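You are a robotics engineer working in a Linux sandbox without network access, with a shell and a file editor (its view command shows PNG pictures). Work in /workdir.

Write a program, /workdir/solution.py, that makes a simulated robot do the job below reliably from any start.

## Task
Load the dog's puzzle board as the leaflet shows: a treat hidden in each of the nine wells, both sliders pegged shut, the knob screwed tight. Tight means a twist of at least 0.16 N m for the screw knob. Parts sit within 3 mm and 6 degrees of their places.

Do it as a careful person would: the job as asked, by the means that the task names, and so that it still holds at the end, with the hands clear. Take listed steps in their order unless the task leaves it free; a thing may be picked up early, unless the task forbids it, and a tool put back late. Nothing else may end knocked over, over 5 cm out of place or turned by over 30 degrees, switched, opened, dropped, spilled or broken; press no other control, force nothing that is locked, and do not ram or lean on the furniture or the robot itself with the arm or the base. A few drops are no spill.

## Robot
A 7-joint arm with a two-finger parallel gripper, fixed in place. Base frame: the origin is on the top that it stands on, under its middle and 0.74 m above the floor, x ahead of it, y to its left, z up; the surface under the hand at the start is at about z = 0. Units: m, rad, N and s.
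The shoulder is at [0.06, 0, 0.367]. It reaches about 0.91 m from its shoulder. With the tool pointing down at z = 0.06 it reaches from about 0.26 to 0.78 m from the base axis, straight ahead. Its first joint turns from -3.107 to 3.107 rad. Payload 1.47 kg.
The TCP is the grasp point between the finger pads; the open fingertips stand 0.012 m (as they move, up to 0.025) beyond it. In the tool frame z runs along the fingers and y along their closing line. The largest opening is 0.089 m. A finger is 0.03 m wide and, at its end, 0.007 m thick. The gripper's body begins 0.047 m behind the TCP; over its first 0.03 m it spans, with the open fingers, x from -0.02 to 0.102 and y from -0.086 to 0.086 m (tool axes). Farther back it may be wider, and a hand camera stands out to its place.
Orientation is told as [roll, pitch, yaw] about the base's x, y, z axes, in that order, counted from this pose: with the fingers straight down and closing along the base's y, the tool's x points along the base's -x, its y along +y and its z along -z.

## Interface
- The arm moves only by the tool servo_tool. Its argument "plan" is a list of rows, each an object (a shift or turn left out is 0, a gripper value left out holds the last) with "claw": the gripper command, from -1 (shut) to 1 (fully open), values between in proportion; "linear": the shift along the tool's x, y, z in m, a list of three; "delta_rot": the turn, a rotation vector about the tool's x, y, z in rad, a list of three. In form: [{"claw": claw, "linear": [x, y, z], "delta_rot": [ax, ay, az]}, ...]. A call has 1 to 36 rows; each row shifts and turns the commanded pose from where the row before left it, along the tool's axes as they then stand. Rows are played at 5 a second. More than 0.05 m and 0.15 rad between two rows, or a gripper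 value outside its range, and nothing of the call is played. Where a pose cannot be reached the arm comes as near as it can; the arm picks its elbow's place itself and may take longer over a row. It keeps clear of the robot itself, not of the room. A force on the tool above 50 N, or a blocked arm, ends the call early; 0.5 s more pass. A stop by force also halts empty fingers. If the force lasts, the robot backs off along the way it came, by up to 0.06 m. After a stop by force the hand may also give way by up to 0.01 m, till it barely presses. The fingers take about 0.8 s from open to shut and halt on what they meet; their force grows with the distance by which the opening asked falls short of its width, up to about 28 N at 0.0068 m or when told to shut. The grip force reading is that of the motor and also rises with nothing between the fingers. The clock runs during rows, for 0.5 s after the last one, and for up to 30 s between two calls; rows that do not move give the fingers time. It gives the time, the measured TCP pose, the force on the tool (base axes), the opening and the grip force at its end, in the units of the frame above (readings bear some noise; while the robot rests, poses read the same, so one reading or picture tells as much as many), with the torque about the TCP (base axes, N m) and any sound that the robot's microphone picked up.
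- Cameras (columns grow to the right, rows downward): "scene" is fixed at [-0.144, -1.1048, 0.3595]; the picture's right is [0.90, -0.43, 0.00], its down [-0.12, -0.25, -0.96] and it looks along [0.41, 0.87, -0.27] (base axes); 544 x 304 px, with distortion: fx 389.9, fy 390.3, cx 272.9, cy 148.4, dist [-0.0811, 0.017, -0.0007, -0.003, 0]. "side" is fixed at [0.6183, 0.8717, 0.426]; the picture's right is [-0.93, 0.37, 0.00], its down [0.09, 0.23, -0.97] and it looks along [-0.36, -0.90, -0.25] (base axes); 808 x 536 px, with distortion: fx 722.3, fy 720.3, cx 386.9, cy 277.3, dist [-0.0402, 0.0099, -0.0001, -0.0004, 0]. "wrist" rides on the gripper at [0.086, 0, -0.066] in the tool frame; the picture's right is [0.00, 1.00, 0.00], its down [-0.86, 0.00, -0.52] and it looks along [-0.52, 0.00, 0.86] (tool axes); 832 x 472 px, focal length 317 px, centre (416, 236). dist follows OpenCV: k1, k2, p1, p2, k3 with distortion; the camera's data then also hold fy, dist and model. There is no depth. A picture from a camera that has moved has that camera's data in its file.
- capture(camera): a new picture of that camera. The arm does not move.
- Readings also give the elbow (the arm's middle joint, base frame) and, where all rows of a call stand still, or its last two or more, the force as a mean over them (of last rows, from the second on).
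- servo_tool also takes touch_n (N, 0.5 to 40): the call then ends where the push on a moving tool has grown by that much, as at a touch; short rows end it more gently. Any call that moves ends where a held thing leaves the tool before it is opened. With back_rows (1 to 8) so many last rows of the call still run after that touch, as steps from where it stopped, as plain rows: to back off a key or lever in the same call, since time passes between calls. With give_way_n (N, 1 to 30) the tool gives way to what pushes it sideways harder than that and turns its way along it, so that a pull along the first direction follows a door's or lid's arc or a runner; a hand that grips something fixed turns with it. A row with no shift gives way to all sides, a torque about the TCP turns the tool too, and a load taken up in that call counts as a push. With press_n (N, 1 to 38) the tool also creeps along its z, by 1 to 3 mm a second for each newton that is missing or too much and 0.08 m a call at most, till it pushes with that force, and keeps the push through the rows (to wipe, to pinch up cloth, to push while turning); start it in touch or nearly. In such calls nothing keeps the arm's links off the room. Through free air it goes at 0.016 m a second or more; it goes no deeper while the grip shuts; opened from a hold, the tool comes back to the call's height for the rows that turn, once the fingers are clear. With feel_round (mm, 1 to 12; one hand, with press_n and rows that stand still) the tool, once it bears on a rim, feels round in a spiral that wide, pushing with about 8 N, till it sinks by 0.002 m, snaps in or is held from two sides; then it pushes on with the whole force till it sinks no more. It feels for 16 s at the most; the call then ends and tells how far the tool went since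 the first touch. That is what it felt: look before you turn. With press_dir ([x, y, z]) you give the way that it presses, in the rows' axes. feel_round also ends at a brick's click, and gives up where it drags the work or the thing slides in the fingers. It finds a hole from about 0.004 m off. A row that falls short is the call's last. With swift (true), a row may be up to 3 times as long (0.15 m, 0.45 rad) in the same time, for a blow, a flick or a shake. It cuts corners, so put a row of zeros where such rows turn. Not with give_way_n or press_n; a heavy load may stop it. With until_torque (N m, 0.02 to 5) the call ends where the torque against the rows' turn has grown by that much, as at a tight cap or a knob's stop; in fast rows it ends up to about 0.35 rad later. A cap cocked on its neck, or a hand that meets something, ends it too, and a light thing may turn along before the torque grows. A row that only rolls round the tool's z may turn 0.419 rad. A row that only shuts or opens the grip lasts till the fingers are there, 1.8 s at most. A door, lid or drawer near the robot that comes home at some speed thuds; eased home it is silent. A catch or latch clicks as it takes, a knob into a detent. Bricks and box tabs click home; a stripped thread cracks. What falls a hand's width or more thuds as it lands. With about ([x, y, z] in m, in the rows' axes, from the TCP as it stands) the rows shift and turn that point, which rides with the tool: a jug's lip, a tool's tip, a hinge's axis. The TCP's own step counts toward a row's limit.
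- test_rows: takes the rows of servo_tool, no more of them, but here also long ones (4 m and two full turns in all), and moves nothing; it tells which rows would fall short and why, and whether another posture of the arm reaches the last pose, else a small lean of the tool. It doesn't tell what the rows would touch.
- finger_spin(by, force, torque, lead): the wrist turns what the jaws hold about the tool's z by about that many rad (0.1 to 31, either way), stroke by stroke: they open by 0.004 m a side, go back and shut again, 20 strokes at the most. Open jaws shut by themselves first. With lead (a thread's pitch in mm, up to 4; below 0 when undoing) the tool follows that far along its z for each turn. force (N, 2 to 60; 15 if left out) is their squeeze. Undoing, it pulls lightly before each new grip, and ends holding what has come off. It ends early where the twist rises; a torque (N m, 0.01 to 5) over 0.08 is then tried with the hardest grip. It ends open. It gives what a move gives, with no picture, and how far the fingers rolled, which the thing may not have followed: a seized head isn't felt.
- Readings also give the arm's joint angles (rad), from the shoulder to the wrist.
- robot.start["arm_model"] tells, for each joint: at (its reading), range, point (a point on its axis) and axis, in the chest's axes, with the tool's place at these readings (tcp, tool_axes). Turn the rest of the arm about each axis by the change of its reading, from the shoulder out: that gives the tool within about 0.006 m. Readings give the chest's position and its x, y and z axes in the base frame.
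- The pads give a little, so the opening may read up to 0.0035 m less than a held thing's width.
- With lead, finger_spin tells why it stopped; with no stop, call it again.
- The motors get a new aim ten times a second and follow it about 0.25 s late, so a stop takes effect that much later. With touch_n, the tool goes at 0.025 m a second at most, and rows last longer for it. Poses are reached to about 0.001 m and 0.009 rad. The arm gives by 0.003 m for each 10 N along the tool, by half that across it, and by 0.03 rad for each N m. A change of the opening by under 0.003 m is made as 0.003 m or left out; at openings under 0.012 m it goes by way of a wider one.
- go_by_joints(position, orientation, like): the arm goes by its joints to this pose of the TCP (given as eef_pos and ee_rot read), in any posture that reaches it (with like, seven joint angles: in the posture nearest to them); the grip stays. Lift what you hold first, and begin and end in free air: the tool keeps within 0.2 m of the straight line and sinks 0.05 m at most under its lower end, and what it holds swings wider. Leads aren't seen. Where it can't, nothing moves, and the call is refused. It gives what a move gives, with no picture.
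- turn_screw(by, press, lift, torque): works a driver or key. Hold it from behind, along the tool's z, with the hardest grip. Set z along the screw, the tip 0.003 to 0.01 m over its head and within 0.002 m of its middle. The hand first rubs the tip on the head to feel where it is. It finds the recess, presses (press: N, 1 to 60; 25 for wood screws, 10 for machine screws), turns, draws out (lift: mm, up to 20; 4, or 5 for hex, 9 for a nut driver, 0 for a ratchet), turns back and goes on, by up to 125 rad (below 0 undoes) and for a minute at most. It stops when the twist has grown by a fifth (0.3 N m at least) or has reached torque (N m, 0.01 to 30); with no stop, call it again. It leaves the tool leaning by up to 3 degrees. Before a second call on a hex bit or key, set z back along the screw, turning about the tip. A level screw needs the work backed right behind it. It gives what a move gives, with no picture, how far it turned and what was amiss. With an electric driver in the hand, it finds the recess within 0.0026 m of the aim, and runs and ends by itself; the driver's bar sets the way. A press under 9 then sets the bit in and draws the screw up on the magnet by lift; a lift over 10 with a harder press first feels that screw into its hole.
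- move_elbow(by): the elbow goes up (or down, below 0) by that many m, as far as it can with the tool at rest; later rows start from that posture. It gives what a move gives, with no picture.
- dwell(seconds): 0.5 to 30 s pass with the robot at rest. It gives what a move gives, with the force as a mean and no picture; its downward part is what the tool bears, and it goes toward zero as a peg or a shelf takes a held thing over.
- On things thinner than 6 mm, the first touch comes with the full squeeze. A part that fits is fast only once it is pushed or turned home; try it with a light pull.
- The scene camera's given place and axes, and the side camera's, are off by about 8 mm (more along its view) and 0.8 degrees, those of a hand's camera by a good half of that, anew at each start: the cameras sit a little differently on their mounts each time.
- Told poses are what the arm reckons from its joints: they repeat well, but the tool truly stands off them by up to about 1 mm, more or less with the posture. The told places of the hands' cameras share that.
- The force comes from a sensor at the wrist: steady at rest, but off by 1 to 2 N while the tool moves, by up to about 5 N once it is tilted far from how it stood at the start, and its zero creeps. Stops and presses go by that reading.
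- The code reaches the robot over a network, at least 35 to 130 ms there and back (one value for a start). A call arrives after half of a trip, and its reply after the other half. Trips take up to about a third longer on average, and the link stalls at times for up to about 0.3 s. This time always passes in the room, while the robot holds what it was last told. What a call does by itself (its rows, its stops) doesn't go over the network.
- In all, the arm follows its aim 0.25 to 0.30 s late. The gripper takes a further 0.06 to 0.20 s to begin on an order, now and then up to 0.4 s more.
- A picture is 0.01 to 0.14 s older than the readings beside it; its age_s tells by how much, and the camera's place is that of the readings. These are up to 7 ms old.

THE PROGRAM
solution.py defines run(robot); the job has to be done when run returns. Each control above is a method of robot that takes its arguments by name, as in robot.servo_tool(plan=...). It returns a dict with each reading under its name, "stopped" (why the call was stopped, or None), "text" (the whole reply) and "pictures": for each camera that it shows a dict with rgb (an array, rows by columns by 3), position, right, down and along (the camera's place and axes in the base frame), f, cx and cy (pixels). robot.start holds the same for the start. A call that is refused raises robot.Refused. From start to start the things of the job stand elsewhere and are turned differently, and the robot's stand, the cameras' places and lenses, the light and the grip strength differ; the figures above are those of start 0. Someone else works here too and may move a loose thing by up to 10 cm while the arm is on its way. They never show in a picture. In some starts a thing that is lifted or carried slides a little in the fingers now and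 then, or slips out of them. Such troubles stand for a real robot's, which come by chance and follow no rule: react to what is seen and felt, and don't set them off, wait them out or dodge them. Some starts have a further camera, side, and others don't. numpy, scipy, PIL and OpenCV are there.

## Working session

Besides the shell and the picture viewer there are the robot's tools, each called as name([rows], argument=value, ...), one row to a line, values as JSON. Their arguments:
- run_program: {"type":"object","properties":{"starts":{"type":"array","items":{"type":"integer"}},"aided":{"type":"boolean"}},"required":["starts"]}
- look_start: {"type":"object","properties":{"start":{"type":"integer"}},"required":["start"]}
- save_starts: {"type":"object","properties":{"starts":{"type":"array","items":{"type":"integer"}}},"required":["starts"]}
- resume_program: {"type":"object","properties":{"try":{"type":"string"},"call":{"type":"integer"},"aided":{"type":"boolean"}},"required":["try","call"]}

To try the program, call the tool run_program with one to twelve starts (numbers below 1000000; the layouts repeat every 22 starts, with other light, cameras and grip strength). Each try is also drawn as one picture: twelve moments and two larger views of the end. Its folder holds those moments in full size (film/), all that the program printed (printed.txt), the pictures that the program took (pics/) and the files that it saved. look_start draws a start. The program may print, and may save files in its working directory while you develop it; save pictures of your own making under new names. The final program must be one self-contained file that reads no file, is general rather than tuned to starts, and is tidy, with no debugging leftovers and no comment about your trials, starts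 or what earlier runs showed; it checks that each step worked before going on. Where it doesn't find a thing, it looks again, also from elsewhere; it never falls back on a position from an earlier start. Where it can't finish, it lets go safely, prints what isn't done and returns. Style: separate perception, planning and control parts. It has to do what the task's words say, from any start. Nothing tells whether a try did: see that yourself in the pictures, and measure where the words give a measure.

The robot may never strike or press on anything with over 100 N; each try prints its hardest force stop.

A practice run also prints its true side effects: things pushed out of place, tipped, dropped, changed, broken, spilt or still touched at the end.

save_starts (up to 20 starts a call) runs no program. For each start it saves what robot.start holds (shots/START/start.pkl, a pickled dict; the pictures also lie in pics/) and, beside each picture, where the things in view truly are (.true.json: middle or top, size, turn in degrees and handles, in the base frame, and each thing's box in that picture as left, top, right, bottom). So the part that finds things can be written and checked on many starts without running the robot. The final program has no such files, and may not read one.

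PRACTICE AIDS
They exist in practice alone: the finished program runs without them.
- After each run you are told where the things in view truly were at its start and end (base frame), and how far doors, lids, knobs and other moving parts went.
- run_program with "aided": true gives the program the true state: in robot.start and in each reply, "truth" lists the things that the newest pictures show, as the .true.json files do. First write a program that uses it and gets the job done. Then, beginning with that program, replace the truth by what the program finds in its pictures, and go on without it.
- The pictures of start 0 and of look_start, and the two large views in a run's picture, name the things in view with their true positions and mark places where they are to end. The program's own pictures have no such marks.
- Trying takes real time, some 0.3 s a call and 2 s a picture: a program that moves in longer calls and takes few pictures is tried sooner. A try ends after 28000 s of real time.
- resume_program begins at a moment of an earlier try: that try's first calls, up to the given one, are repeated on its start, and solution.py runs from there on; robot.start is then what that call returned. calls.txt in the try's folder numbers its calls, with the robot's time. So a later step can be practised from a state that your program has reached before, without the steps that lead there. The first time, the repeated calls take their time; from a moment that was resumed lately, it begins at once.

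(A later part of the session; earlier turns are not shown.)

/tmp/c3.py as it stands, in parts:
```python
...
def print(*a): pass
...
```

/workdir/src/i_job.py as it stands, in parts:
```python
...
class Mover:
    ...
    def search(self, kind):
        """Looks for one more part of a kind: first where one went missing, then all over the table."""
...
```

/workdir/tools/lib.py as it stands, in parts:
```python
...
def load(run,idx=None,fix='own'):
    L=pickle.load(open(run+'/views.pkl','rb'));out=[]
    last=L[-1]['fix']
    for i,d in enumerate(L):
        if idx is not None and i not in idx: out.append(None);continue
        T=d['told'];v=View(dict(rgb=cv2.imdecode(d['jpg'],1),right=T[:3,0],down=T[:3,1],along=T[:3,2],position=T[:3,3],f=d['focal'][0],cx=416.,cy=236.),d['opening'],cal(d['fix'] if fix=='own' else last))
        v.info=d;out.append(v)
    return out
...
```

```bash
cd /workdir && cat src/c_view.py src/f_scene.py; awk -F'[][ ]' '$2>=800 && $2<=900' runs/021_start117/log.txt | cut -c1-150
```

```text
# =============================================================================
# Perception: pictures
# =============================================================================

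@dataclass
class Calibration:
    """How the hand's camera truly sits, from its told pose, and the gains that undo its colour cast."""
    mount: np.ndarray
    gains: np.ndarray


class View:
    """A picture of the hand's camera, with the poses of the camera and the tool."""

    def __init__(self, picture, opening, calibration=None):
        self.rgb = np.ascontiguousarray(picture["rgb"])
        self.told = np.eye(4)
        axes = np.c_[picture["right"], picture["down"], picture["along"]]
        self.told[:3, :3] = Rotation.from_matrix(axes).as_matrix()
        self.told[:3, 3] = picture["position"]
        self.focal = np.array([picture["f"], picture.get("fy", picture["f"])], float)
        self.centre = np.array([picture["cx"], picture["cy"]], float) - 0.5
        self.shape = self.rgb.shape[:2]
        self.opening = opening
        self.tool = self.told @ inverse(CAMERA_MOUNT)
        self.correct(calibration)

    def correct(self, calibration):
        """Takes the camera's calibration into account, if that is known."""
        self.calibrated = calibration is not None
        self.pose = self.told @ calibration.mount if self.calibrated else self.told
        balanced = self.rgb * calibration.gains if self.calibrated else self.rgb
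        self.smooth = cv2.GaussianBlur(balanced.astype(np.float32), (0, 0), 0.7)
        self.hue, self.sat, self.val = cv2.split(cv2.cvtColor(self.smooth, cv2.COLOR_RGB2HSV))
        self.fingers = self.silhouette([apply(self.tool, hull) for hull in finger_hulls(self.opening)],
                                       3 if self.calibrated else 14)
        self.masks = {}

    @property
    def eye(self):
        return self.pose[:3, 3]

    def project(self, points, pose=None):
        """Pixels of points; those behind the camera land far outside the picture."""
        pose = self.pose if pose is None else pose
        local = (points - pose[:3, 3]) @ pose[:3, :3]
        flat = local[..., :2] / np.maximum(local[..., 2:], 2e-3)
        return flat * self.focal + self.centre

    def on_plane(self, pixels, z):
        """Where the rays through pixels of the hand's camera meet a level plane."""
        flat = (np.asarray(pixels, float) - self.centre) / self.focal
        rays = np.concatenate([flat, np.ones_like(flat[..., :1])], -1) @ self.pose[:3, :3].T
        return self.eye + rays * ((z - self.eye[2]) / np.minimum(rays[..., 2:], -0.02))

    def inside(self, pixels, margin=1):
        return ((pixels >= margin) & (pixels <= np.array(self.shape[::-1]) - 1 - margin)).all(-1)

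    def lookup(self, image, pixels):
        index = np.clip(np.rint(pixels), 0, np.array(self.shape[::-1]) - 1).astype(int)
        return image[index[..., 1], index[..., 0]]

    def silhouette(self, hulls, grow=0):
        """The pixels that these convex bodies cover."""
        mask = np.zeros(self.shape, np.uint8)
        for corners in hulls:
            corners = self.front_part(corners)
            if len(corners):
                fill_hull(mask, self.project(corners))
        return grown(mask, grow)

    def front_part(self, corners):
        """The corners of what is left of a convex body once it is cut off just before the lens."""
        depths = (corners - self.eye) @ self.pose[:3, 2] - 0.02
        front = depths > 0
        shares = depths[front, None] / (depths[front, None] - depths[~front])
        cuts = corners[front, None] + (corners[~front] - corners[front, None]) * shares[..., None]
        return np.vstack([corners[front], cuts.reshape(-1, 3)])

    def stencil(self, hulls):
        """A silhouette cut to its own box, with the pixel of that box's first corner."""
        pixels = [np.clip(self.project(corners), -300, 1200) for corners in hulls]
        low, high = np.floor(np.vstack(pixels).min(0)).astype(int), np.ceil(np.vstack(pixels).max(0)).astype(int)
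        mask = np.zeros((high - low + 1)[::-1], np.uint8)
        for corners in pixels:
            fill_hull(mask, corners - low)
        return mask, low

    def tinted(self, hues, saturations, least_value=35):
        hue = wrap(self.hue - 100, 360) + 100
        return ((hue > hues[0]) & (hue < hues[1]) & (self.sat > saturations[0]) & (self.sat <= saturations[1])
                & (self.val > least_value))

    def outline(self, hulls, step=2.5):
        """Points on the outline of a union of convex bodies, with their outward normals in the picture."""
        polygons, found = [], []
        for corners in hulls:
            pixels = self.project(corners)
            order = cv2.convexHull(pixels.astype(np.float32), returnPoints=False)[:, 0]
            polygons.append((corners[order], pixels[order]))
        for corners, pixels in polygons:
            sides = np.roll(pixels, -1, 0) - pixels
            lengths = np.linalg.norm(sides, axis=1) + 1e-9
            ends = np.cumsum(lengths)
            along = np.arange(step / 2, ends[-1], max(step, ends[-1] / 400))
            side = np.searchsorted(ends, along)
            share = 1 - (ends[side] - along) / lengths[side]
            points = corners[side] + (np.roll(corners, -1, 0) - corners)[side] * share[:, None]
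            normals = np.c_[sides[:, 1], -sides[:, 0]][side] / lengths[side, None]
            keep = np.ones(len(points), bool)
            for _, other in polygons:
                if other is not pixels:
                    keep &= polygon_distance(self.project(points), other) > 2
            found.append((points[keep], normals[keep]))
        return np.vstack([f[0] for f in found]), np.vstack([f[1] for f in found])

    def profiles(self, image, pixels, normals, offsets):
        at = pixels[:, None] + normals[:, None] * offsets[None, :, None]
        return map_coordinates(image, [at[..., 1], at[..., 0]], order=1, mode="nearest")


def fill_hull(mask, pixels):
    corners = np.rint(np.clip(pixels, -2e4, 2e4) * 16).astype(np.int32)
    cv2.fillConvexPoly(mask, cv2.convexHull(corners), 1, shift=4)


def grown(mask, by):
    """A mask widened by so many pixels, or narrowed where that is below zero."""
    change = cv2.dilate if by >= 0 else cv2.erode
    return change(mask.astype(np.uint8), np.ones((2 * abs(by) + 1,) * 2, np.uint8)) > 0


def crop(image, low, size):
    """The box of an image that begins at the pixel low, with zeros beyond the image's border."""
    move = np.array([[1.0, 0.0, -low[0]], [0.0, 1.0, -low[1]]])
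    return cv2.warpAffine(image, move, (int(size[0]), int(size[1])), flags=cv2.INTER_NEAREST)


def polygon_distance(pixels, polygon):
    """About how far pixels lie outside a convex polygon (below zero: inside)."""
    sides = np.roll(polygon, -1, 0) - polygon
    normals = np.c_[sides[:, 1], -sides[:, 0]] / (np.linalg.norm(sides, axis=1)[:, None] + 1e-9)
    return (pixels @ normals.T - (polygon * normals).sum(1)).max(1)


def peak(strength, offsets, allowed=None):
    """For each row, the offset of its highest local maximum and the strength there."""
    left, mid, right = strength[:, :-2], strength[:, 1:-1], strength[:, 2:]
    height = np.where((mid >= left) & (mid > right), mid, 0)
    if allowed is not None:
        height = height * allowed[:, 1:-1]
    rows, best = np.arange(len(mid)), height.argmax(1)
    a, b, c = left[rows, best], mid[rows, best], right[rows, best]
    fraction = np.clip(0.5 * (a - c) / np.minimum(a - 2 * b + c, -1e-6), -0.5, 0.5)
    return offsets[best + 1] + fraction * (offsets[1] - offsets[0]), height[rows, best]


@dataclass
class Edges:
    """Model points, the edges found for them in a view, and how many were looked for."""
    view: View
    points: np.ndarray
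    pixels: np.ndarray
    normals: np.ndarray
    sought: int

    def residuals(self, pose, camera=None):
        return ((self.view.project(apply(pose, self.points), camera) - self.pixels) * self.normals).sum(1)

    def support(self, pose, within=1.0):
        return int((np.abs(self.residuals(pose)) < within).sum())


# =============================================================================
# Perception: what is known about the table
# =============================================================================

class Scene:
    def __init__(self):
        self.board = self.leaflet = self.wall = self.table = None
        self.loose = []
        self.filled = []
        self.last_seen = {}  # for each kind, where one of them went missing
        self.overviews = []

    def parts(self, kind):
        return [thing for thing in self.loose if thing.kind is kind]

    def forget(self, thing):
        self.loose.remove(thing)
        self.last_seen[thing.kind] = thing.pose[:3, 3]

    def obstacles(self, but=None, carved=False):
        found = [TABLE, ROBOT_PLATE, ROBOT_FOOT, ROBOT_COLUMN]
        if self.board is not None:
            found += [CarvedBoard(self.board) if carved and body is BOARD_SLAB else body.at(self.board) for body in BOARD_BODY]
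        found += [] if self.leaflet is None else [LEAFLET_BODY.at(self.leaflet)]
        found += [] if self.wall is None else [self.wall]
        found += [body.at(self.board @ seat.home()) for seat in self.filled for body in seat.kind.bodies]
        return found + [body.at(t.pose) for t in self.loose if t is not but for body in t.kind.bodies]

    def map_room(self, views):
        self.overviews = views
        self.leaflet = find_leaflet(views, self.board)
        self.table, border = find_table(views)
        self.wall = find_wall(self.table, border, self.board)

    def table_points(self, spacing, inset):
        """A grid of points on the table, so far inside its edges."""
        grid = cuboid(np.arange(*WORK_AREA[0], spacing), np.arange(*WORK_AREA[1], spacing), (0.0,))
        return grid[polygon_distance(grid[:, :2], self.table) < -inset]

    def bare_points(self, room):
        """Points of the table with that much bare top round them."""
        points = self.table_points(0.03, room)
        discs = points[:, None] + np.vstack([ring(room, 0, 16), ring(room / 2, 0, 8)])
        bare = np.zeros(discs.shape[:2], bool)
        for view in self.overviews:
            pixels = view.project(discs)
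            bare |= view.inside(pixels) & view.lookup(is_table(view), pixels)
        low = [o for o in self.obstacles() if o is not TABLE]
        return points[bare.all(1) & (np.min([o.distance(points + (0, 0, 0.01)) for o in low], axis=0) > room)]

    def fixtures(self, view):
        """The pixels that the robot and the leaflet cover."""
        hulls = [body.corners() for body in (ROBOT_PLATE, ROBOT_FOOT, ROBOT_COLUMN)]
        if self.leaflet is not None:
            hulls.append(LEAFLET_BODY.at(self.leaflet).corners())
        return view.fingers | view.silhouette(hulls, 2)

    def covers(self, view, board, but=None):
        """The pixels that the parts on the board cover."""
        seats = [seat for seat in self.filled if seat.kind is not TREAT and seat is not but]
        return view.silhouette([hull for seat in seats for hull in seat.kind.at(board @ seat.home())], 4)

    def track_board(self, view, hidden):
        """The board as this view has it, or None; a shift of the board is taken over."""
        hidden = hidden | self.fixtures(view)
        if board_edges(view, self.board, 2, hidden).sought < 90 and is_wood(view).mean() < 0.08:
            return None
        board = find_board(view, self.board, lambda pose: hidden | self.covers(view, pose))
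        if board is not None:
            self.board = levelled(board)
        return board

    def seated(self, view, board, seat):
        """The pose of the part that this view shows in a seat, or None."""
        if board is None:
            return None
        if seat.kind is TREAT:
            return board @ seat.home() if holds_treat(view, board, seat, view.fingers) else None
        above = [s for s in self.filled if s.floor + s.kind.height > seat.floor + 0.013 and s.kind is not seat.kind]
        hulls = [hull for s in above for hull in s.kind.at(board @ s.home())]
        hulls += [rail.at(board).corners() for rail in RAILS if seat.slide]
        return find_in_seat(view, board, seat, view.fingers | view.silhouette(hulls, 2) & ~colour_of(view, seat.kind))

    def shows_filled(self, view, board, seat):
        """Whether this view shows a seat's part right in its place."""
        pose = self.seated(view, board, seat)
        if pose is None:
            return False
        error = inverse(board @ seat.home()) @ pose
        return norm(error[:2, 3]) < 0.0026 and (not seat.keyed or abs(yaw_of(error)) < 0.09)

    def floor_finder(self, view):
        """A function that tells the height of what is under a part at a pixel: the board, the tray or the table."""
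        table = is_table(view)

        def floor_at(pixel, kind):
            if BOARD_SLAB.at(self.board).distance(view.on_plane(pixel, BOARD_TOP + 0.005)) < 0.006:
                return BOARD_TOP
            around = view.project(view.on_plane(pixel, 0.01) + ring(0.022, 0.0))
            return TRAY_FLOOR if kind is TREAT and view.lookup(table, around).mean() < 0.5 else 0.0

        return floor_at

    def explained(self, view, things):
        """The pixels that the fixtures, the parts in their seats and these things account for."""
        hulls = [hull for thing in things for hull in thing.kind.at(thing.pose)]
        hulls += [apply(self.board @ seat.home(), lathe((WELL_RADIUS, 0), (WELL_RADIUS, TREAT.height)))
                  for seat in self.filled if seat.kind is TREAT]
        return self.fixtures(view) | self.covers(view, self.board) | view.silhouette(hulls, 3)

    def unexplained(self, view, kind, known):
        """The patches of a kind's colour over the table that none of the known things accounts for."""
        return [(mask, place) for mask, place in patches(view, kind, self.explained(view, known), self.floor_finder(view))
                if polygon_distance(place[None, :2], self.table) < 0.02]

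    def notice(self, view, hidden):
        """Brings the things that stand on the table up to date: adds, moves and forgets them."""
        hidden = hidden | self.fixtures(view)
        for thing in [thing for thing in self.loose if thing.stray]:
            shown, coloured = coverage(view, thing.kind, thing.pose, hidden)
            if shown > 0.7 and coloured < 0.2:
                self.forget(thing)
            elif shown > 0.3 and coloured > 0.55:
                thing.seen_in = view
            hidden = hidden | view.silhouette(thing.kind.at(thing.pose), 4)
        hidden = hidden | self.covers(view, self.board) | view.silhouette([BOARD_SLAB.at(self.board).corners()], 1)
        admit_glare(view, hidden)
        floor_at = self.floor_finder(view)
        for kind in KINDS:
            found = [pose for pose in find_parts(view, kind, hidden, floor_at) if self.plausible(view, kind, pose)]
            poses, taken = list(found), view.silhouette([hull for pose in found for hull in kind.at(pose)], 2)
            for thing in [thing for thing in self.parts(kind) if not thing.stray]:
                distances = [gap(pose, thing.pose) for pose in poses]
                if min(distances, default=1) < 0.016:
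                    pose = poses.pop(int(np.argmin(distances)))
                    change = wrap(yaw_of(pose) - yaw_of(thing.pose), kind.period) if kind.period else 0.0
                    thing.pose, thing.seen_in = flat_pose(*pose[:3, 3], yaw_of(thing.pose) + change), view
                    thing.sightings += 1
                elif is_gone(view, thing, hidden, taken) or any(gap(pose, thing.pose) < 0.016 for pose in found):
                    self.forget(thing)
            least_shown = 0.95 if kind is KNOB else 0.0
            self.loose += [Thing(kind, pose, view) for pose in poses if coverage(view, kind, pose, hidden)[0] > least_shown]
            hidden = hidden | view.silhouette([hull for t in self.parts(kind) for hull in kind.at(t.pose)], 2)

    def plausible(self, view, kind, pose):
        """Whether a find is on the table, near and not seen too flatly. The knob, dark as a shadow, needs table round it."""
        if polygon_distance(pose[None, :2, 3], self.table) > 0.02 or norm(pose[:3, 3] - view.eye) > min(0.7, 2.5 * view.eye[2]):
            return False
        if kind is KNOB:
            around = view.project(apply(pose, ring(0.03, 0.0)))
            return (view.lookup(is_table(view) & ~view.fingers, around) & view.inside(around)).mean() > 0.4
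        return pose[2, 3] < BOARD_TOP and (kind is not BLOCK or bone_shown(view, pose) > -0.7)
[800 p75]   down [ 0.093  0.08  17.98 ] True [0.7 0.6 0.7]
[801 p75]   down [ 0.393 -1.02  17.68 ] True [0.7 1.  0.8]
[804 p75]   down [ 0.118 -0.326 17.877] True [0.9 0.6 0.8]
[805 p75]   down [ 0.118 -0.626 17.777] True [0.7 0.6 0.8]
[810 p75]   down [ 0.567 -0.967 17.675] True [1.1 1.2 0.9]
[811 p75]   down [ 0.467 -1.067 17.575] True [0.7 1.4 1.1]
[816 p75]   down [ 0.474  0.159 17.875] True [0.6 1.2 1.1]
[817 p75]   down [ 0.874 -1.341 17.475] True [ 1.3 -0.3  1.1]
[822 p75]   down [-0.186  0.208 17.378] True [0.8 1.4 1. ]
[823 p75]   down [-0.186 -0.292 17.278] True [0.7 0.8 1.4]
[827 p75]   down [ 0.189 -0.686 17.181] True [0.8 0.9 0.4]
[828 p75]   down [ 0.289 -0.686 17.081] True [1.  0.7 1. ]
[831 p75]   down [ 0.24  -0.445 16.883] True [0.9 0.4 0.9]
[832 p75]   down [-0.36  -0.745 16.583] True [ 1.4 -0.5  0.7]
[834 p75] Setback: the peg didn't go in.
[834 p75] fill ('peg', 0.126)
[837 p76]    slid? 0.29 0.98
[837 p76]    held peg 0.98 [-9.313  0.313 -0.609] [8.865 8.925 3.347]
[837 p76]   aim [ 0.349 -0.31  -0.   ] -4.16 swivel -0.73 [-0.517, 0.51, -0.145, 2.026, 0.133, 0.614, 0.632]
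[841 p77]    held peg 1.0 [-0.195 -0.208 -0.159] [-0.001 -0.071 -0.209]
[841 p77]   aim [ 0.349 -0.311 -0.001] -4.16 swivel 0.54 [-0.682, 0.443, 0.007, 2.199, 0.339, 0.335, -0.853]
[843 p77]   down [ 0.908 -0.734  1.164] False [-0.1  2.1  4.5]
[846 p78]    seat peg [ 0.73  1.    0.9  -0.52] [ 0.236 -0.401]
[846 p78] fill ('bar', 0.0)
[848 p78] Setback: the arm stopped on its way (stopped in row 16: the arm was blocked (upper arm on something outside); the commanded pose is now the 
[848 p78] fill ('bar', 0.0)
[850 p78] Setback: the arm stopped on its way (stopped in row 2: the arm was blocked (upper arm on something outside); the commanded pose is now the m
[850 p78] fill ('bar', 0.0)
[852 p78] Setback: the arm stopped on its way (stopped in row 3: the arm was blocked (upper arm on something outside); the commanded pose is now the m
[852 p78] fill ('bar', 0.0)
[854 p78] Setback: the arm stopped on its way (stopped in row 3: the arm was blocked (upper arm on something outside); the commanded pose is now the m
[854 p78] fill ('bar', 0.0)
[856 p78] Setback: the arm stopped on its way (stopped in row 3: the arm was blocked (upper arm on something outside); the commanded pose is now the m
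[856 p78] fill ('bar', 0.0)
[858 p78] Setback: the arm stopped on its way (stopped in row 3: the arm was blocked (upper arm on something outside); the commanded pose is now the m
[858 p78] fill ('bar', 0.0)
[860 p78] Setback: the arm stopped on its way (stopped in row 3: the arm was blocked (upper arm on something outside); the commanded pose is now the m
[860 p78] fill ('bar', 0.0)
[862 p78] Setback: the arm stopped on its way (stopped in row 3: the arm was blocked (upper arm on something outside); the commanded pose is now the m
[862 p78] fill ('bar', 0.0)
[864 p78] Setback: the arm stopped on its way (stopped in row 3: the arm was blocked (upper arm on something outside); the commanded pose is now the m
[864 p78] fill ('bar', 0.0)
[866 p78] Setback: the arm stopped on its way (stopped in row 4: the arm was blocked; the commanded pose is now the measured one).
[866 p78] fill ('bar', 0.0)
[869 p79]   take [ 0.06 -0.16 -0.  ] off 1.4 0 swivel/lean -2.27 0.78 [0.534, 1.031, -1.056, 2.56, 0.723, 1.061, 2.108]
[872 p79]   gripped 0.036 27.9 [ 0.448 -0.196 -0.051]
[881 p80]    held bar 0.98 [ 0.259 -0.069  0.524] [ 0.183  0.083 -0.185]
[883 p80]   set down [-0.11 -0.41 -0.  ] 0 lean 0.787 -0.22750436760849216
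[885 p80] fill ('bar', 0.0)
[891 p81]   take [-0.109 -0.41  -0.   ] off 0.9 0 swivel/lean 0.84 0.0 [-1.976, 0.431, 0.01, 2.334, -0.007, 0.38, -0.834]
[894 p81]   gripped 0.036 27.6 [-0.245 -0.21   0.124]
[900 p82]    held bar 0.91 [-0.352 -0.186  0.675] [ 0.003  0.005 -0.075]
[900 p82]   aim [ 0.349 -0.311 -0.   ] -4.13 swivel 0.75 [-0.948, 0.305, 0.112, 2.407, -0.08, 0.435, -0.695]
```

```bash
cd /workdir && cat tools/tr.sh; grep -v '^###' runs/021_start117/trace.txt | awk '$1>=845 && $1<=882' | cut -c1-620 | sed -e 's/wrist_torque[^|]*|//' -e 's/grip_force[^|]*|//' -e 's/the commanded pose is now the measured one//' | cut -c1-420
```

```text
#!/bin/bash
# tr.sh run from to [width]
awk -v a=$2 -v b=$3 '{n=$1; if ($1=="###") n=substr($2,2); if (n+0>=a && n+0<=b) print}' /workdir/runs/$1/trace.txt | sed -e 's/ | grip_force: [0-9.]*//; s/eef_pos/p/; s/contact_force/F/; s/wrist_torque/T/; s/joint angles/J/; s/; the commanded.*//; s/servo_tool //; s/ | mean force: [^|]*|/ |/; s/clock: [0-9.]* | //; s/ | stops so far[^|]*//; s/ee_rot/r/; s/opening/o/; s/, /,/g; s/the force on the tool changed by as much as was asked/touch/' | cut -c1-${4:-330}
845 servo_tool {'plan': 4} -> clock: 1119.6 | eef_pos: [0.47, -0.3221, 0.1204] | ee_rot: [-0.012, 0.218, 3.014] | contact_force: [1.3, 0.9, 0.1] |  opening: 0.0256 |  joint angles: [-0.7, 0.429, 0.023, 2.197, 0.337, 0.354, -0.862]
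846 capture {'camera': 'wrist'} -> pic 78 None
847 test_rows {'plan': 30} -> every row is in reach
848 servo_tool {'plan': 30, 'claw': 0.12} -> clock: 1124.1 | eef_pos: [0.2897, -0.2471, 0.1195] | ee_rot: [-0.012, 0.52, 1.307] | contact_force: [1.0, 2.2, 1.4] |  opening: 0.0496 |  joint angles: [1.033, 0.815, -1.201, 2.775, 1.148, 0.258, 0.62] | the upper arm leant on something, up to 74 N | hardest press of base, trunk or arm so far: 74 N | stops so far: 1 | stopped in row 16: the arm was blocked (upper arm on so
849 test_rows {'plan': 17} -> every row is in reach
850 servo_tool {'plan': 17, 'claw': 0.12} -> clock: 1126.4 | eef_pos: [0.2874, -0.2462, 0.1188] | ee_rot: [-0.021, 0.506, 1.271] | contact_force: [1.3, 2.2, 1.5] |  opening: 0.0496 |  joint angles: [1.019, 0.777, -1.208, 2.787, 1.08, 0.243, 0.691] | the upper arm leant on something, up to 70 N | hardest press of base, trunk or arm so far: 74 N | stops so far: 2 | stopped in row 2: the arm was blocked (upper arm on so
851 test_rows {'plan': 17} -> every row is in reach
852 servo_tool {'plan': 17, 'claw': 0.12} -> clock: 1129.0 | eef_pos: [0.2804, -0.2432, 0.118] | ee_rot: [-0.028, 0.499, 1.19] | contact_force: [1.2, 2.5, 1.4] |  opening: 0.0496 |  joint angles: [1.033, 0.77, -1.23, 2.8, 1.004, 0.269, 0.824] | the upper arm leant on something, up to 82 N | hardest press of base, trunk or arm so far: 82 N | stops so far: 3 | stopped in row 3: the arm was blocked (upper arm on somethi
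853 test_rows {'plan': 16} -> every row is in reach
854 servo_tool {'plan': 16, 'claw': 0.12} -> clock: 1131.4 | eef_pos: [0.2727, -0.241, 0.117] | ee_rot: [-0.033, 0.498, 1.105] | contact_force: [1.1, 2.3, 1.5] |  opening: 0.0496 |  joint angles: [1.044, 0.775, -1.251, 2.808, 0.944, 0.305, 0.944] | the upper arm leant on something, up to 73 N | hardest press of base, trunk or arm so far: 82 N | stops so far: 4 | stopped in row 3: the arm was blocked (upper arm on som
855 test_rows {'plan': 16} -> every row is in reach
856 servo_tool {'plan': 16, 'claw': 0.12} -> clock: 1133.8 | eef_pos: [0.2652, -0.238, 0.1158] | ee_rot: [-0.039, 0.494, 1.028] | contact_force: [1.3, 2.4, 1.5] |  opening: 0.0496 |  joint angles: [1.051, 0.766, -1.267, 2.819, 0.878, 0.326, 1.061] | the upper arm leant on something, up to 72 N | hardest press of base, trunk or arm so far: 82 N | stops so far: 5 | stopped in row 3: the arm was blocked (upper arm on so
857 test_rows {'plan': 15} -> every row is in reach
858 servo_tool {'plan': 15, 'claw': 0.12} -> clock: 1136.2 | eef_pos: [0.2579, -0.2351, 0.1149] | ee_rot: [-0.044, 0.499, 0.948] | contact_force: [1.2, 2.3, 1.7] |  opening: 0.0496 |  joint angles: [1.059, 0.763, -1.281, 2.826, 0.812, 0.353, 1.185] | the upper arm leant on something, up to 74 N | hardest press of base, trunk or arm so far: 82 N | stops so far: 6 | stopped in row 3: the arm was blocked (upper arm on s
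859 test_rows {'plan': 15} -> every row is in reach
860 servo_tool {'plan': 15, 'claw': 0.12} -> clock: 1137.8 | eef_pos: [0.2494, -0.2301, 0.1135] | ee_rot: [-0.036, 0.501, 0.85] | contact_force: [1.0, 2.7, 2.0] |  opening: 0.0496 |  joint angles: [1.072, 0.803, -1.297, 2.815, 0.808, 0.438, 1.272] | the upper arm leant on something, up to 117 N | hardest press of base, trunk or arm so far: 116 N | stops so far: 7 | stopped in row 3: the arm was blocked (upper arm on 
861 test_rows {'plan': 14} -> every row is in reach
862 servo_tool {'plan': 14, 'claw': 0.12} -> clock: 1140.1 | eef_pos: [0.2456, -0.2278, 0.1126] | ee_rot: [-0.035, 0.492, 0.81] | contact_force: [1.0, 2.6, 1.7] |  opening: 0.0496 |  joint angles: [1.065, 0.764, -1.311, 2.822, 0.738, 0.436, 1.351] | the upper arm leant on something, up to 71 N | hardest press of base, trunk or arm so far: 116 N | stops so far: 8 | stopped in row 3: the arm was blocked (upper arm on s
863 test_rows {'plan': 14} -> every row is in reach
864 servo_tool {'plan': 14, 'claw': 0.12} -> clock: 1142.5 | eef_pos: [0.2357, -0.2219, 0.1113] | ee_rot: [-0.026, 0.51, 0.695] | contact_force: [1.2, 2.7, 1.9] |  opening: 0.0496 |  joint angles: [1.061, 0.766, -1.325, 2.813, 0.665, 0.506, 1.503] | the upper arm leant on something, up to 72 N | hardest press of base, trunk or arm so far: 116 N | stops so far: 9 | stopped in row 3: the arm was blocked (upper arm on s
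865 test_rows {'plan': 13} -> every row is in reach
866 servo_tool {'plan': 13, 'claw': 0.12} -> clock: 1145.1 | eef_pos: [0.2193, -0.2141, 0.1097] | ee_rot: [-0.016, 0.55, 0.532] | contact_force: [1.2, 2.8, 2.3] |  opening: 0.0496 |  joint angles: [1.042, 0.784, -1.325, 2.793, 0.599, 0.613, 1.684] | the upper arm leant on something, up to 40 N | hardest press of base, trunk or arm so far: 116 N | stops so far: 10 | stopped in row 4: the arm was blocked; 
867 test_rows {'plan': 11} -> every row is in reach
868 servo_tool {'plan': 11, 'claw': 0.12} -> clock: 1148.4 | eef_pos: [0.1381, -0.1858, 0.0613] | ee_rot: [0.0, 0.786, -0.307] | contact_force: [0.5, 3.2, 2.9] |  opening: 0.0496 |  joint angles: [0.534, 1.031, -1.056, 2.56, 0.723, 1.061, 2.108] | hardest press of base, trunk or arm so far: 116 N | stops so far: 10
869 capture {'camera': 'wrist'} -> pic 79 None
870 servo_tool {'plan': 3} -> clock: 1150.2 | eef_pos: [0.1206, -0.1787, 0.0407] | ee_rot: [0.003, 0.785, -0.314] | contact_force: [0.9, 3.2, 2.7] |  opening: 0.0496 |  joint angles: [0.487, 1.056, -0.972, 2.587, 0.792, 0.991, 2.08] | hardest press of base, trunk or arm so far: 116 N | stops so far: 10
871 servo_tool {'plan': 7, 'touch_n': 6} -> clock: 1152.2 | eef_pos: [0.1097, -0.1752, 0.0288] | ee_rot: [0.003, 0.785, -0.304] | contact_force: [0.8, 3.1, 2.7] |  opening: 0.0496 |  joint angles: [0.463, 1.073, -0.92, 2.601, 0.834, 0.942, 2.056] | hardest press of base, trunk or arm so far: 116 N | stops so far: 10
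872 servo_tool {'plan': 1, 'claw': -1.0} -> clock: 1154.0 | eef_pos: [0.1098, -0.1753, 0.0288] | ee_rot: [0.003, 0.785, -0.304] | contact_force: [1.0, 3.3, 3.1] | mean force: [0.91, 3.19, 2.9] |  opening: 0.036 |  joint angles: [0.463, 1.073, -0.92, 2.601, 0.834, 0.942, 2.056] | hardest press of base, trunk or arm so far: 116 N | stops so far: 10
873 servo_tool {'plan': 4} -> clock: 1155.5 | eef_pos: [0.1406, -0.1854, 0.061] | ee_rot: [0.002, 0.785, -0.304] | contact_force: [0.5, 3.4, 2.2] |  opening: 0.036 |  joint angles: [0.532, 1.028, -1.054, 2.555, 0.719, 1.061, 2.114] | hardest press of base, trunk or arm so far: 116 N | stops so far: 10
874 test_rows {'plan': 10} -> every row is in reach
875 servo_tool {'plan': 10} -> clock: 1158.7 | eef_pos: [-0.0875, -0.4565, 0.0599] | ee_rot: [-0.005, 0.787, -1.123] | contact_force: [0.8, 2.3, 0.9] |  opening: 0.036 |  joint angles: [-0.97, 1.421, -1.105, 1.405, 0.614, 1.531, 2.15] | hardest press of base, trunk or arm so far: 116 N | stops so far: 10
876 go_by_joints {'position': [-0.08795384791504499, -0.4566042324788315, 0.06019849413296735], 'orientation': [-0.0050000000000000044, 0.7870000000000004, -1.1230000000000002], 'like': [-1.0648759422589336, 1.2681474566248903, -0.905, 1.4231252495624702, 0.39914473037859133, 1.4467124031561005, 2.272675643022061]} -> clock: 1159.8 | eef_pos: [-0.0878, -0.4566, 0.0606] | ee_rot: [-0.005, 0.787, -1.126] | contact_forc
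877 go_by_joints {'position': [-0.08795384791504499, -0.4566042324788315, 0.06019849413296735], 'orientation': [-0.0050000000000000044, 0.7870000000000004, -1.1230000000000002], 'like': [-1.1854013405728419, 1.146730812445835, -0.708, 1.43207394099684, 0.19665317361891213, 1.4019047662528967, 2.3964967621879754]} -> clock: 1160.9 | eef_pos: [-0.0874, -0.4565, 0.06] | ee_rot: [-0.005, 0.787, -1.124] | contact_force: [
878 go_by_joints {'position': [-0.08795384791504499, -0.4566042324788315, 0.06019849413296735], 'orientation': [-0.0050000000000000044, 0.7870000000000004, -1.1230000000000002], 'like': [-1.3053116766776642, 1.0717175595362858, -0.53, 1.435460794746517, 0.031015296446214282, 1.3866146298713629, 2.5029967665273234]} -> clock: 1162.0 | eef_pos: [-0.0882, -0.4562, 0.0602] | ee_rot: [-0.005, 0.787, -1.126] | contact_forc
879 go_by_joints {'position': [-0.08795384791504499, -0.4566042324788315, 0.06019849413296735], 'orientation': [-0.0050000000000000044, 0.7870000000000004, -1.1230000000000002], 'like': [-1.4509897117576946, 1.0135035093556009, -0.329, 1.4360751774309857, -0.14232632447002405, 1.391512205376617, 2.612098543897233]} -> clock: 1163.0 | eef_pos: [-0.0877, -0.4565, 0.0603] | ee_rot: [-0.005, 0.787, -1.124] | contact_forc
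880 go_by_joints {'position': [-0.08795384791504499, -0.4566042324788315, 0.06019849413296735], 'orientation': [-0.0050000000000000044, 0.7870000000000004, -1.1230000000000002], 'like': [-1.5569557453160903, 0.9908740201327729, -0.184, 1.4304996421431662, -0.25802973346614294, 1.4112626776212096, 2.684503963561413]} -> clock: 1164.0 | eef_pos: [-0.0877, -0.4563, 0.0602] | ee_rot: [-0.005, 0.785, -1.124] | contact_for
881 capture {'camera': 'wrist'} -> pic 80 None
882 servo_tool {'plan': 2} -> clock: 1165.4 | eef_pos: [-0.0875, -0.4573, 0.0409] | ee_rot: [-0.005, 0.785, -1.126] | contact_force: [0.8, 2.0, 1.3] |  opening: 0.036 |  joint angles: [-1.504, 1.047, -0.257, 1.407, -0.192, 1.381, 2.655] | hardest press of base, trunk or arm so far: 116 N | stops so far: 10
```

```bash
cd /workdir && grep -l "leant\|hardest press" runs/*/trace.txt; head -5 runs/021_start117/calls.txt; python - <<'E'
import re,glob
import numpy as np
for f in sorted(glob.glob('/workdir/runs/02[01]_*/trace.txt')):
    J=[];C=[]
    for l in open(f):
        m=re.search(r'joint angles: \[([^\]]*)\]',l)
        if m: J.append([float(x) for x in m.group(1).split(',')]);C.append(l.split()[0])
    J=np.array(J)
    print(f.split('/')[3],'J3 min %.2f (%s) max %.2f (%s)'%(J[:,2].min(),C[J[:,2].argmin()],J[:,2].max(),C[J[:,2].argmax()]),'n>0.6:',(abs(J[:,2]+.1)>.6).sum(),'J2 %.2f %.2f'%(J[:,1].min(),J[:,1].max()),'J6 min %.2f'%J[:,5].min(), 'J5 %.2f %.2f'%(J[:,4].min(),J[:,4].max()))
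E
python - <<'E'
import pickle
s=pickle.load(open('/workdir/shots/0/start.pkl','rb'))
print(s['arm_model']); print(s.keys())
E
```

```text
runs/021_start117/trace.txt
runs/021_start124/trace.txt
1 1.2 s servo_tool
2 3.8 s go_by_joints
3 3.9 s capture
4 4.7 s test_rows
5 5.7 s servo_tool
020_start110 J3 min -2.36 (221) max 1.06 (1) n>0.6: 39 J2 -1.87 1.61 J6 min -1.37 J5 -1.52 1.18
020_start111 J3 min -0.71 (206) max 0.40 (68) n>0.6: 1 J2 -0.51 0.67 J6 min 0.19 J5 -0.47 0.38
020_start113 J3 min -2.32 (231) max 0.97 (608) n>0.6: 26 J2 -1.85 1.26 J6 min 0.15 J5 -1.50 0.82
020_start115 J3 min -0.69 (56) max 0.51 (563) n>0.6: 1 J2 -0.60 0.64 J6 min 0.06 J5 -0.89 0.75
020_start117 J3 min -0.83 (361) max 0.99 (331) n>0.6: 17 J2 -0.56 1.55 J6 min -1.32 J5 -0.61 2.72
020_start118 J3 min -0.61 (191) max 0.53 (154) n>0.6: 2 J2 -0.76 0.35 J6 min 0.18 J5 -0.39 0.84
020_start119 J3 min -0.79 (174) max 0.71 (153) n>0.6: 3 J2 -0.44 1.38 J6 min -0.13 J5 -0.75 1.47
020_start122 J3 min -0.63 (122) max 1.07 (1) n>0.6: 3 J2 -0.81 1.26 J6 min 0.18 J5 -0.59 0.90
020_start124 J3 min -0.87 (276) max 1.14 (304) n>0.6: 13 J2 -0.45 1.65 J6 min 0.15 J5 -0.99 1.11
020_start126 J3 min -0.79 (607) max 1.07 (1) n>0.6: 2 J2 -0.87 1.17 J6 min 0.11 J5 -0.58 1.02
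020_start127 J3 min -1.44 (236) max 0.86 (579) n>0.6: 22 J2 -0.79 1.25 J6 min -1.65 J5 -1.20 0.90
020_start128 J3 min -0.81 (138) max 1.07 (1) n>0.6: 2 J2 -0.84 1.08 J6 min 0.15 J5 -0.54 1.00
021_start110 J3 min -2.23 (209) max 1.06 (1) n>0.6: 13 J2 -1.10 1.20 J6 min 0.14 J5 -1.48 1.14
021_start111 J3 min -0.68 (222) max 0.45 (360) n>0.6: 0 J2 -0.59 1.25 J6 min 0.10 J5 -0.82 0.43
021_start112 J3 min -0.84 (170) max 0.47 (368) n>0.6: 5 J2 -0.87 1.24 J6 min 0.19 J5 -1.45 1.03
021_start114 J3 min -0.63 (160) max 0.66 (87) n>0.6: 1 J2 -0.92 0.83 J6 min 0.07 J5 -0.64 1.19
021_start117 J3 min -1.32 (864) max 1.18 (685) n>0.6: 32 J2 -0.50 1.42 J6 min 0.15 J5 -0.71 1.15
021_start118 J3 min -1.45 (281) max 0.89 (179) n>0.6: 24 J2 -0.93 1.12 J6 min 0.08 J5 -1.26 1.07
021_start120 J3 min -0.63 (163) max 0.51 (333) n>0.6: 1 J2 -0.60 0.85 J6 min 0.07 J5 -0.50 1.12
021_start123 J3 min -0.83 (159) max 0.52 (221) n>0.6: 2 J2 -0.69 0.86 J6 min 0.06 J5 -0.42 0.77
021_start124 J3 min -1.39 (299) max 1.01 (257) n>0.6: 10 J2 -0.45 1.60 J6 min 0.12 J5 -0.94 0.81
021_start129 J3 min -0.62 (67) max 0.36 (239) n>0.6: 0 J2 -0.75 0.98 J6 min 0.14 J5 -0.64 0.66
021_start130 J3 min -1.37 (878) max 0.53 (856) n>0.6: 44 J2 -0.88 0.70 J6 min 0.04 J5 -1.12 0.67
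021_start131 J3 min -0.66 (110) max 0.56 (167) n>0.6: 1 J2 -0.64 0.91 J6 min 0.13 J5 -0.56 0.67
{'at': [-1.61373, -0.22218, 0.07505, 2.43805, 0.02007, 0.92468, 1.58912], 'range': [[-3.05433, 3.05433], [-2.02458, 2.05949], [-3.05433, 3.05433], [-0.05236, 3.15905], [-3.05433, 3.05433], [-1.65806, 3.10669], [-3.05433, 3.05433]], 'point': [[0.06, 0.0, 0.0], [0.06, 0.0, 0.0], [0.0628, 0.0645, 0.2858], [0.0645, 0.0133, 0.2974], [0.0718, -0.3068, 0.1532], [0.0718, -0.3068, 0.1532], [0.0732, -0.3829, 0.0563]], 'axis': [[0.0, 0.0, 1.0], [0.9991, -0.0429, 0.0], [0.0095, 0.2202, 0.9754], [0.9994, 0.0302, -0.0165], [0.0142, -0.7987, -0.6015], [0.9998, 0.0181, -0.0005], [-0.0004, -0.0007, -1.0]], 'slides': [False, False, False, False, False, False, False], 'tcp': [0.0731, -0.383, -0.0935], 'tool_axes': [[-1.0, 0.0001, 0.0004], [0.0001, 1.0, -0.0007], [-0.0004, -0.0007, -1.0]]}
dict_keys(['stopped', 'text', 'clock', 'eef_pos', 'ee_rot', 'contact_force', 'wrist_torque', 'opening', 'grip_force', 'joint angles', 'elbow', 'chest position', 'chest axes', 'pictures', 'arm_model'])
```

```bash
cd /workdir && grep -n "leant\|hardest press" runs/021_start124/trace.txt | head -1 | cut -c1-60; n=$(grep "leant\|hardest press" runs/021_start124/trace.txt | head -1 | cut -d' ' -f1); tools/tr.sh 021_start124 $((n-12)) $((n+6)) 330 | sed 's/| F: [^|]*| T: [^|]*//' ; grep "leant" runs/021_start124/trace.txt | sed 's/.*joint angles//' | cut -c1-300
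```

```text
407:299 servo_tool {'plan': 26} -> clock: 390.0 | eef_pos: [
287 test_rows {'plan': 14} -> every row is in reach
288 {'plan': 14,'claw': -0.02} -> p: [0.8227,-0.3165,0.0769] | r: [-0.002,0.782,3.026] | o: 0.0432 | J: [-0.578,1.379,0.347,0.944,0.154,0.124,-0.668]
289 go_by_joints {'position': [0.8230074535426789,-0.3161455715493889,0.07688463035960805],'orientation': [-0.002000000000000224,0.782,3.026],'like': [-0.5110246151217129,1.3647750471750144,0.24699999999999997,0.9232624193307949,0.43672959228219915,0.14720358012406973,-0.8469253277779007]} -> p: [0.8231,-0.3161,0.0774] | r: [-0.
290 go_by_joints {'position': [0.8230074535426789,-0.3161455715493889,0.07688463035960805],'orientation': [-0.002000000000000224,0.782,3.026],'like': [-0.45245949218577153,1.3626781288023766,0.15,0.8962516690824317,0.6489309365624454,0.18061804149771737,-0.9634676142067191]} -> p: [0.8229,-0.3162,0.077] | r: [-0.002,0.782,3.026]
291 go_by_joints {'position': [0.8230074535426789,-0.3161455715493889,0.07688463035960805],'orientation': [-0.002000000000000224,0.782,3.026],'like': [-0.41026471085979993,1.3617142008146808,0.068,0.8770406521123593,0.796385299293949,0.21197028390353204,-1.0341880617000694]} -> p: [0.8229,-0.3165,0.0772] | r: [-0.002,0.782,3.026
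292 capture {'camera': 'wrist'} -> pic 51 None
### [292 p51]   take [ 0.829 -0.315  0.   ] off 1.5 0 swivel/lean 0.28 0.78 [-0.428,1.361,0.101,0.885,0.737,0.197,-1.007]
293 {'plan': 3} -> p: [0.824,-0.3141,0.0505] | r: [0.0,0.782,3.028] | o: 0.0435 | J: [-0.422,1.454,0.108,0.792,0.721,0.197,-0.997]
294 {'plan': 7,'touch_n': 6} -> p: [0.8231,-0.3159,0.033] | r: [-0.007,0.791,3.021] | o: 0.0435 | J: [-0.429,1.525,0.124,0.714,0.71,0.201,-1.004]
295 {'plan': 1,'claw': -1.0} -> p: [0.8228,-0.316,0.0324] | r: [0.002,0.791,3.028] | o: 0.0296 | J: [-0.428,1.525,0.126,0.717,0.71,0.194,-1.011]
### [295 p51]   gripped 0.0296 28.7 [ 0.563 -1.05   0.061]
296 {'plan': 4} -> p: [0.8229,-0.3154,0.0771] | r: [0.002,0.791,3.028] | o: 0.0296 | J: [-0.438,1.36,0.129,0.897,0.728,0.178,-1.021]
297 go_by_joints {'position': [0.8237698030718835,-0.3143227680963771,0.07761191314426324],'orientation': [0.0020000000000000018,0.7910000000000004,3.0279999999999996],'like': [-0.3875295609119183,1.3625572994714834,0.028999999999999998,0.8743171405563279,0.8954288493328065,0.21691694030559255,-1.0952591974798689]} -> p: [0.8238
298 test_rows {'plan': 31} -> every row is in reach
299 {'plan': 26} -> p: [0.3037,-0.4593,0.0979] | r: [-0.003,0.791,-0.024] | o: 0.0296 | J: [-0.044,1.602,-1.386,1.401,0.791,1.539,1.808] | the upper arm leant on something,up to 27 N
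300 go_by_joints {'position': [0.3045698030718836,-0.4582227680963771,0.09841191314426324],'orientation': [-0.003000000000000001,0.7909999999999999,-0.024],'like': [-0.06390541595543814,1.5082856145637706,-1.2859999999999998,1.4124028884553261,0.6766577323472224,1.4770507645497102,1.8634410758605953]} -> p: [0.3045,-0.4582,0.098
301 go_by_joints {'position': [0.3045698030718836,-0.4582227680963771,0.09841191314426324],'orientation': [-0.003000000000000001,0.7909999999999999,-0.024],'like': [-0.10034738112551216,1.3894509370968178,-1.1569999999999998,1.4296118104278703,0.5244348416290144,1.4097342720363741,1.943132539031145]} -> p: [0.3049,-0.4583,0.0987
302 go_by_joints {'position': [0.3045698030718836,-0.4582227680963771,0.09841191314426324],'orientation': [-0.003000000000000001,0.7909999999999999,-0.024],'like': [-0.1360059537374567,1.3154076173703773,-1.071,1.4353463297681073,0.4234539034265559,1.3745916856206197,2.000176980431677]} -> p: [0.3049,-0.4587,0.0986] | r: [-0.002
303 go_by_joints {'position': [0.3045698030718836,-0.4582227680963771,0.09841191314426324],'orientation': [-0.003000000000000001,0.7909999999999999,-0.024],'like': [-0.19222039817536346,1.2270913306206406,-0.9560000000000001,1.4430561321776654,0.2917967809408805,1.3379387433326526,2.0788909495179633]} -> p: [0.3047,-0.4575,0.098
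304 go_by_joints {'position': [0.3045698030718836,-0.4582227680963771,0.09841191314426324],'orientation': [-0.003000000000000001,0.7909999999999999,-0.024],'like': [-0.30766889791136354,1.0983807200252342,-0.7549999999999999,1.4542078610329818,0.07383949800220539,1.3096009940526254,2.2112377061538027]} -> p: [0.3057,-0.4577,0.09
305 go_by_joints {'position': [0.3045698030718836,-0.4582227680963771,0.09841191314426324],'orientation': [-0.003000000000000001,0.7909999999999999,-0.024],'like': [-0.43715108978335976,1.0142987545967301,-0.563,1.449465984691844,-0.11134404262824883,1.3131284322385706,2.3255141214652637]} -> p: [0.3053,-0.4577,0.0988] | r: [-0.
: [-0.044, 1.602, -1.386, 1.401, 0.791, 1.539, 1.808] | the upper arm leant on something, up to 27 N
```

```bash
cd /workdir && sed -n '/fill (.bar/,$p' runs/021_start130/log.txt | cut -c1-180 | grep -v stroke | awk 'NR<=200' | awk '{ if ($3=="down") {d++; if (d<=4) print} else {if (d>4) print "   ... " d " downs"; d=0; print} }'
```

```text
[299 p47] fill ('bar', 0.0)
[306 p48]   take [0.423 0.338 0.   ] off 0.6 0 swivel/lean 1.44 -0.3 [0.862, 0.579, -0.01, 2.047, -0.499, 0.641, -0.935]
[309 p48]   gripped 0.0359 20.2 [ 0.401 -0.574  0.213]
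[313 p49]    held bar 0.91 [-1.065 -0.336 -0.566] [0.004 0.208 0.014]
[313 p49]   aim [0.248 0.069 0.   ] -88.97 swivel 1.19 [0.658, -0.208, -0.134, 3.037, -0.583, 0.546, -0.518]
[316 p49]   down [ 0.546  0.317 -0.105] False [ 0.4  1.2 -1. ]
[319 p50]    seat bar [ 0.89  1.    1.   -0.07] [-0.344  0.667]
[319 p50] fill ('knob', 0.0)
[326 p51]   take [ 0.252 -0.403 -0.   ] off 0.1 0 swivel/lean 0.13 -0.0 [-0.956, 0.443, -0.154, 2.32, 0.168, 0.394, -0.251]
[329 p51]   gripped 0.03 19.7 [ 0.245 -0.517  0.279]
[336 p52]    held knob 1.0 [-0.951 -0.272  0.349] [-0.072 -0.04   0.038]
[336 p52]   aim [ 0.247  0.069 -0.001] -89.04 swivel 0.71 [0.805, -0.393, -0.78, 3.161, -0.827, 0.379, -0.215]
[340 p52]   down [0.426 0.309 3.057] True [-0.3  0.1  0.3]
[341 p52]   down [0.026 0.009 2.257] True [-0.5  0.4  0.1]
[342 p52]   down [-0.974 -0.391 -0.243] True [-3.7 -2.7  5.2]
[344 p52]   thread [-0.1  1.1 -0.6] [0. 0. 0.] stopped in row 3: the force on the tool changed by as much as was aske
[347 p52] tighten
[352 p53]   aim [ 0.247  0.069 -0.   ] -89.06 swivel 0.71 [0.838, -0.41, -0.822, 3.156, -0.845, 0.401, -0.208]
[657 p54]    seat knob [1.   1.   0.82 1.23] [ 0.354 -0.268]
[658 p54] fill ('block', -0.045)
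[666 p55]   take [ 0.262 -0.257  0.   ] off 0.6 0 swivel/lean 0.89 -0.3 [-0.473, 0.281, -0.311, 2.557, -0.237, 0.55, -0.557]
[669 p55]   gripped 0.0608 19.6 [0.11  0.509 0.026]
[677 p56]    held block 0.93 [ 1.266 -0.228  0.406] [ 0.011 -0.082  0.23 ]
[677 p56]   aim [ 0.242  0.07  -0.   ] -93.0 swivel -0.82 [0.661, -0.147, -0.009, 3.081, 0.424, 0.475, 0.304]
[681 p56]   down [-1.648 -0.639 -2.405] False [-3.9  1.3  8.7]
[684 p57]    seat block [0.21 1.   0.64 7.02] [2.02  0.467]
[687 p58]    seat block [ 0.58  1.    0.76 -1.16] [-0.366 -0.334]
[687 p58] fill ('block', 0.045)
[692 p59]   take [ 0.282 -0.15   0.   ] off 0.5 0 swivel/lean 0.61 -0.45 [-0.337, 0.248, -0.108, 2.59, -0.269, 0.724, -0.246]
[695 p59]   gripped 0.0608 20.0 [ 0.531  0.154 -0.209]
[701 p60]    held block 0.92 [-0.079  0.055 -0.271] [ 0.     0.053 -0.125]
[701 p60]   aim [0.242 0.07  0.   ] -92.94 swivel -0.28 [0.148, -0.133, -0.016, 3.075, 0.129, 0.648, 0.061]
[705 p60]   down [-0.028  0.116  0.153] True [-2.   0.7 -0.7]
[708 p61]    seat block [ 0.99  1.    0.99 -0.14] [-0.39   0.243]
[708 p61] fill ('cup', -0.064)
[713 p62]   take [ 0.351 -0.36  -0.   ] off 0.3 0 swivel/lean -0.05 -0.16 [-0.782, 0.475, -0.113, 2.101, 0.086, 0.726, -0.01]
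[716 p62]   gripped 0.0157 19.5 [-0.318 -0.036 -0.407]
[723 p63]    held cup 0.86 [-0.007 -0.282  0.233] [0.019 0.002 0.042]
[723 p63]   aim [ 0.242  0.069 -0.   ] -92.98 swivel -0.01 [0.22, 0.014, 0.258, 2.775, 0.002, 0.503, 0.003]
[726 p63]   down [-0.561  0.277 -0.163] True [-1.1  0.8  0. ]
[729 p64]    seat cup [0.87 1.   0.95 0.63] [-0.261  0.28 ]
[730 p64] fill ('cup', 0.0)
[735 p65]   take [ 0.345 -0.187 -0.   ] off 0.3 0 swivel/lean -0.01 -0.15 [-0.421, 0.18, -0.154, 2.576, 0.058, 0.538, -0.03]
[738 p65]   gripped 0.0157 20.3 [ 0.679 -0.302 -0.686]
[744 p66]    held cup 0.87 [ 0.122 -0.228  0.185] [ 0.044 -0.006  0.243]
[744 p66]   aim [ 0.242  0.07  -0.   ] -93.0 swivel -0.05 [0.201, -0.066, 0.061, 2.871, 0.019, 0.485, 0.035]
[746 p66]   down [0.48  0.001 0.195] False [-1.2  1.2 -0.4]
[749 p67]    seat cup [ 0.89  1.    0.96 -0.42] [0.009 0.491]
[749 p67] fill ('cup', 0.064)
[754 p68]   take [ 0.355 -0.259 -0.   ] off 0.0 0 swivel/lean 0.0 -0.15 [-0.609, 0.3, -0.11, 2.386, 0.056, 0.607, -0.044]
[757 p68]   gripped 0.0157 19.9 [ 0.352 -0.159 -0.118]
[763 p69]    held cup 0.54 [ 1.855 -0.187  0.448] [ 0.027 -0.046  0.331]
[763 p69]   aim [ 0.242  0.07  -0.   ] -93.0 swivel -0.06 [0.061, -0.103, -0.059, 2.908, 0.009, 0.485, 0.047]
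[767 p69]   down [ 1.186  0.278 12.935] True [-0.7  0.9  0.8]
[768 p69]   down [ 0.786  0.178 12.235] True [-1.1  1.1 -0.4]
[771 p69]   down [ 1.069 -0.458 11.637] True [-0.6  0.1  0. ]
[772 p69]   down [ 2.169 -0.758 11.037] True [0.2 0.3 0.2]
   ... 30 downs
[839 p69] Setback: the cup didn't go in.
[839 p69] fill ('cup', 0.064)
[842 p70]    slid? 0.12 0.78
[842 p70]    held cup 0.78 [-12.454  -0.176   1.017] [10.675 10.735 -0.905]
[842 p70]   aim [ 0.242  0.07  -0.   ] -93.01 swivel -0.07 [0.058, -0.115, -0.058, 2.918, 0.01, 0.485, 0.051]
[846 p71]    held cup 0.79 [-0.079  0.049  0.025] [-0.008  0.001  0.044]
[846 p71]   aim [ 0.244  0.069 -0.001] -93.08 swivel 2.05 [0.091, -0.154, -0.126, 2.981, 0.197, 0.382, -2.276]
[850 p71]   down [-0.313 -0.045  8.716] True [-1.2  0.7  0.5]
[851 p71]   down [ 0.387 -0.345  0.116] False [-2.5 -0.2  5. ]
[854 p72]    seat cup [1.   1.   0.97 0.52] [-0.335 -0.072]
[854 p72] inspect
[859 p73]    seat slider [ 0.81  0.74  0.98 -0.2 ] [0.001 0.549]
[859 p73]    seat slider [1.   0.73 0.99 0.28] [-0.017  0.442]
[859 p73]    seat peg [1.   1.   1.   0.17] [0.121 0.016]
[859 p73]    seat peg [ 0.92  0.68  1.   -0.14] [-0.286  0.702]
[859 p73]    seat bar [ 0.    0.84  0.43 -0.  ] [0. 0.]
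[859 p73]    seat knob [1.   1.   0.78 1.56] [-0.01  -0.388]
[859 p73]    seat block [ 0.51  1.    0.78 -0.77] [ 0.367 -4.725]
[859 p73]    seat block [0.83 1.   0.86 0.1 ] [-0.308 -0.014]
[859 p73]    seat cup [0.99 1.   0.96 0.11] [ 0.164 -0.066]
[859 p73]    seat cup [0.97 1.   0.98 0.35] [-0.207  0.344]
[859 p73]    seat cup [0.95 1.   0.95 1.27] [-0.498  0.674]
[862 p74]    seat bar [ 0.    0.81  0.33 -0.  ] [0. 0.]
[862 p74]    seat block [ 0.42  1.    0.97 -0.76] [ 2.162 -2.948]
[863 p75]    seat block [ 0.43  1.    0.97 -0.78] [ 2.153 -2.971]
[866 p76]    seat block [ 0.54  1.    0.76 -1.26] [-0.43  -0.564]
[867 p77]    seat bar [ 0.    0.77  0.44 -0.  ] [0. 0.]
[870 p78]    seat bar [0.   0.83 0.42 0.  ] [0. 0.]
[873 p79]    seat bar [ 0.    0.79  0.34 -0.  ] [0. 0.]
[876 p80]    seat bar [ 0.    0.79  0.29 -0.  ] [0. 0.]
[882 p81]    seat bar [0.   0.88 0.52 0.  ] [0. 0.]
[885 p81] Not done: bar.
```

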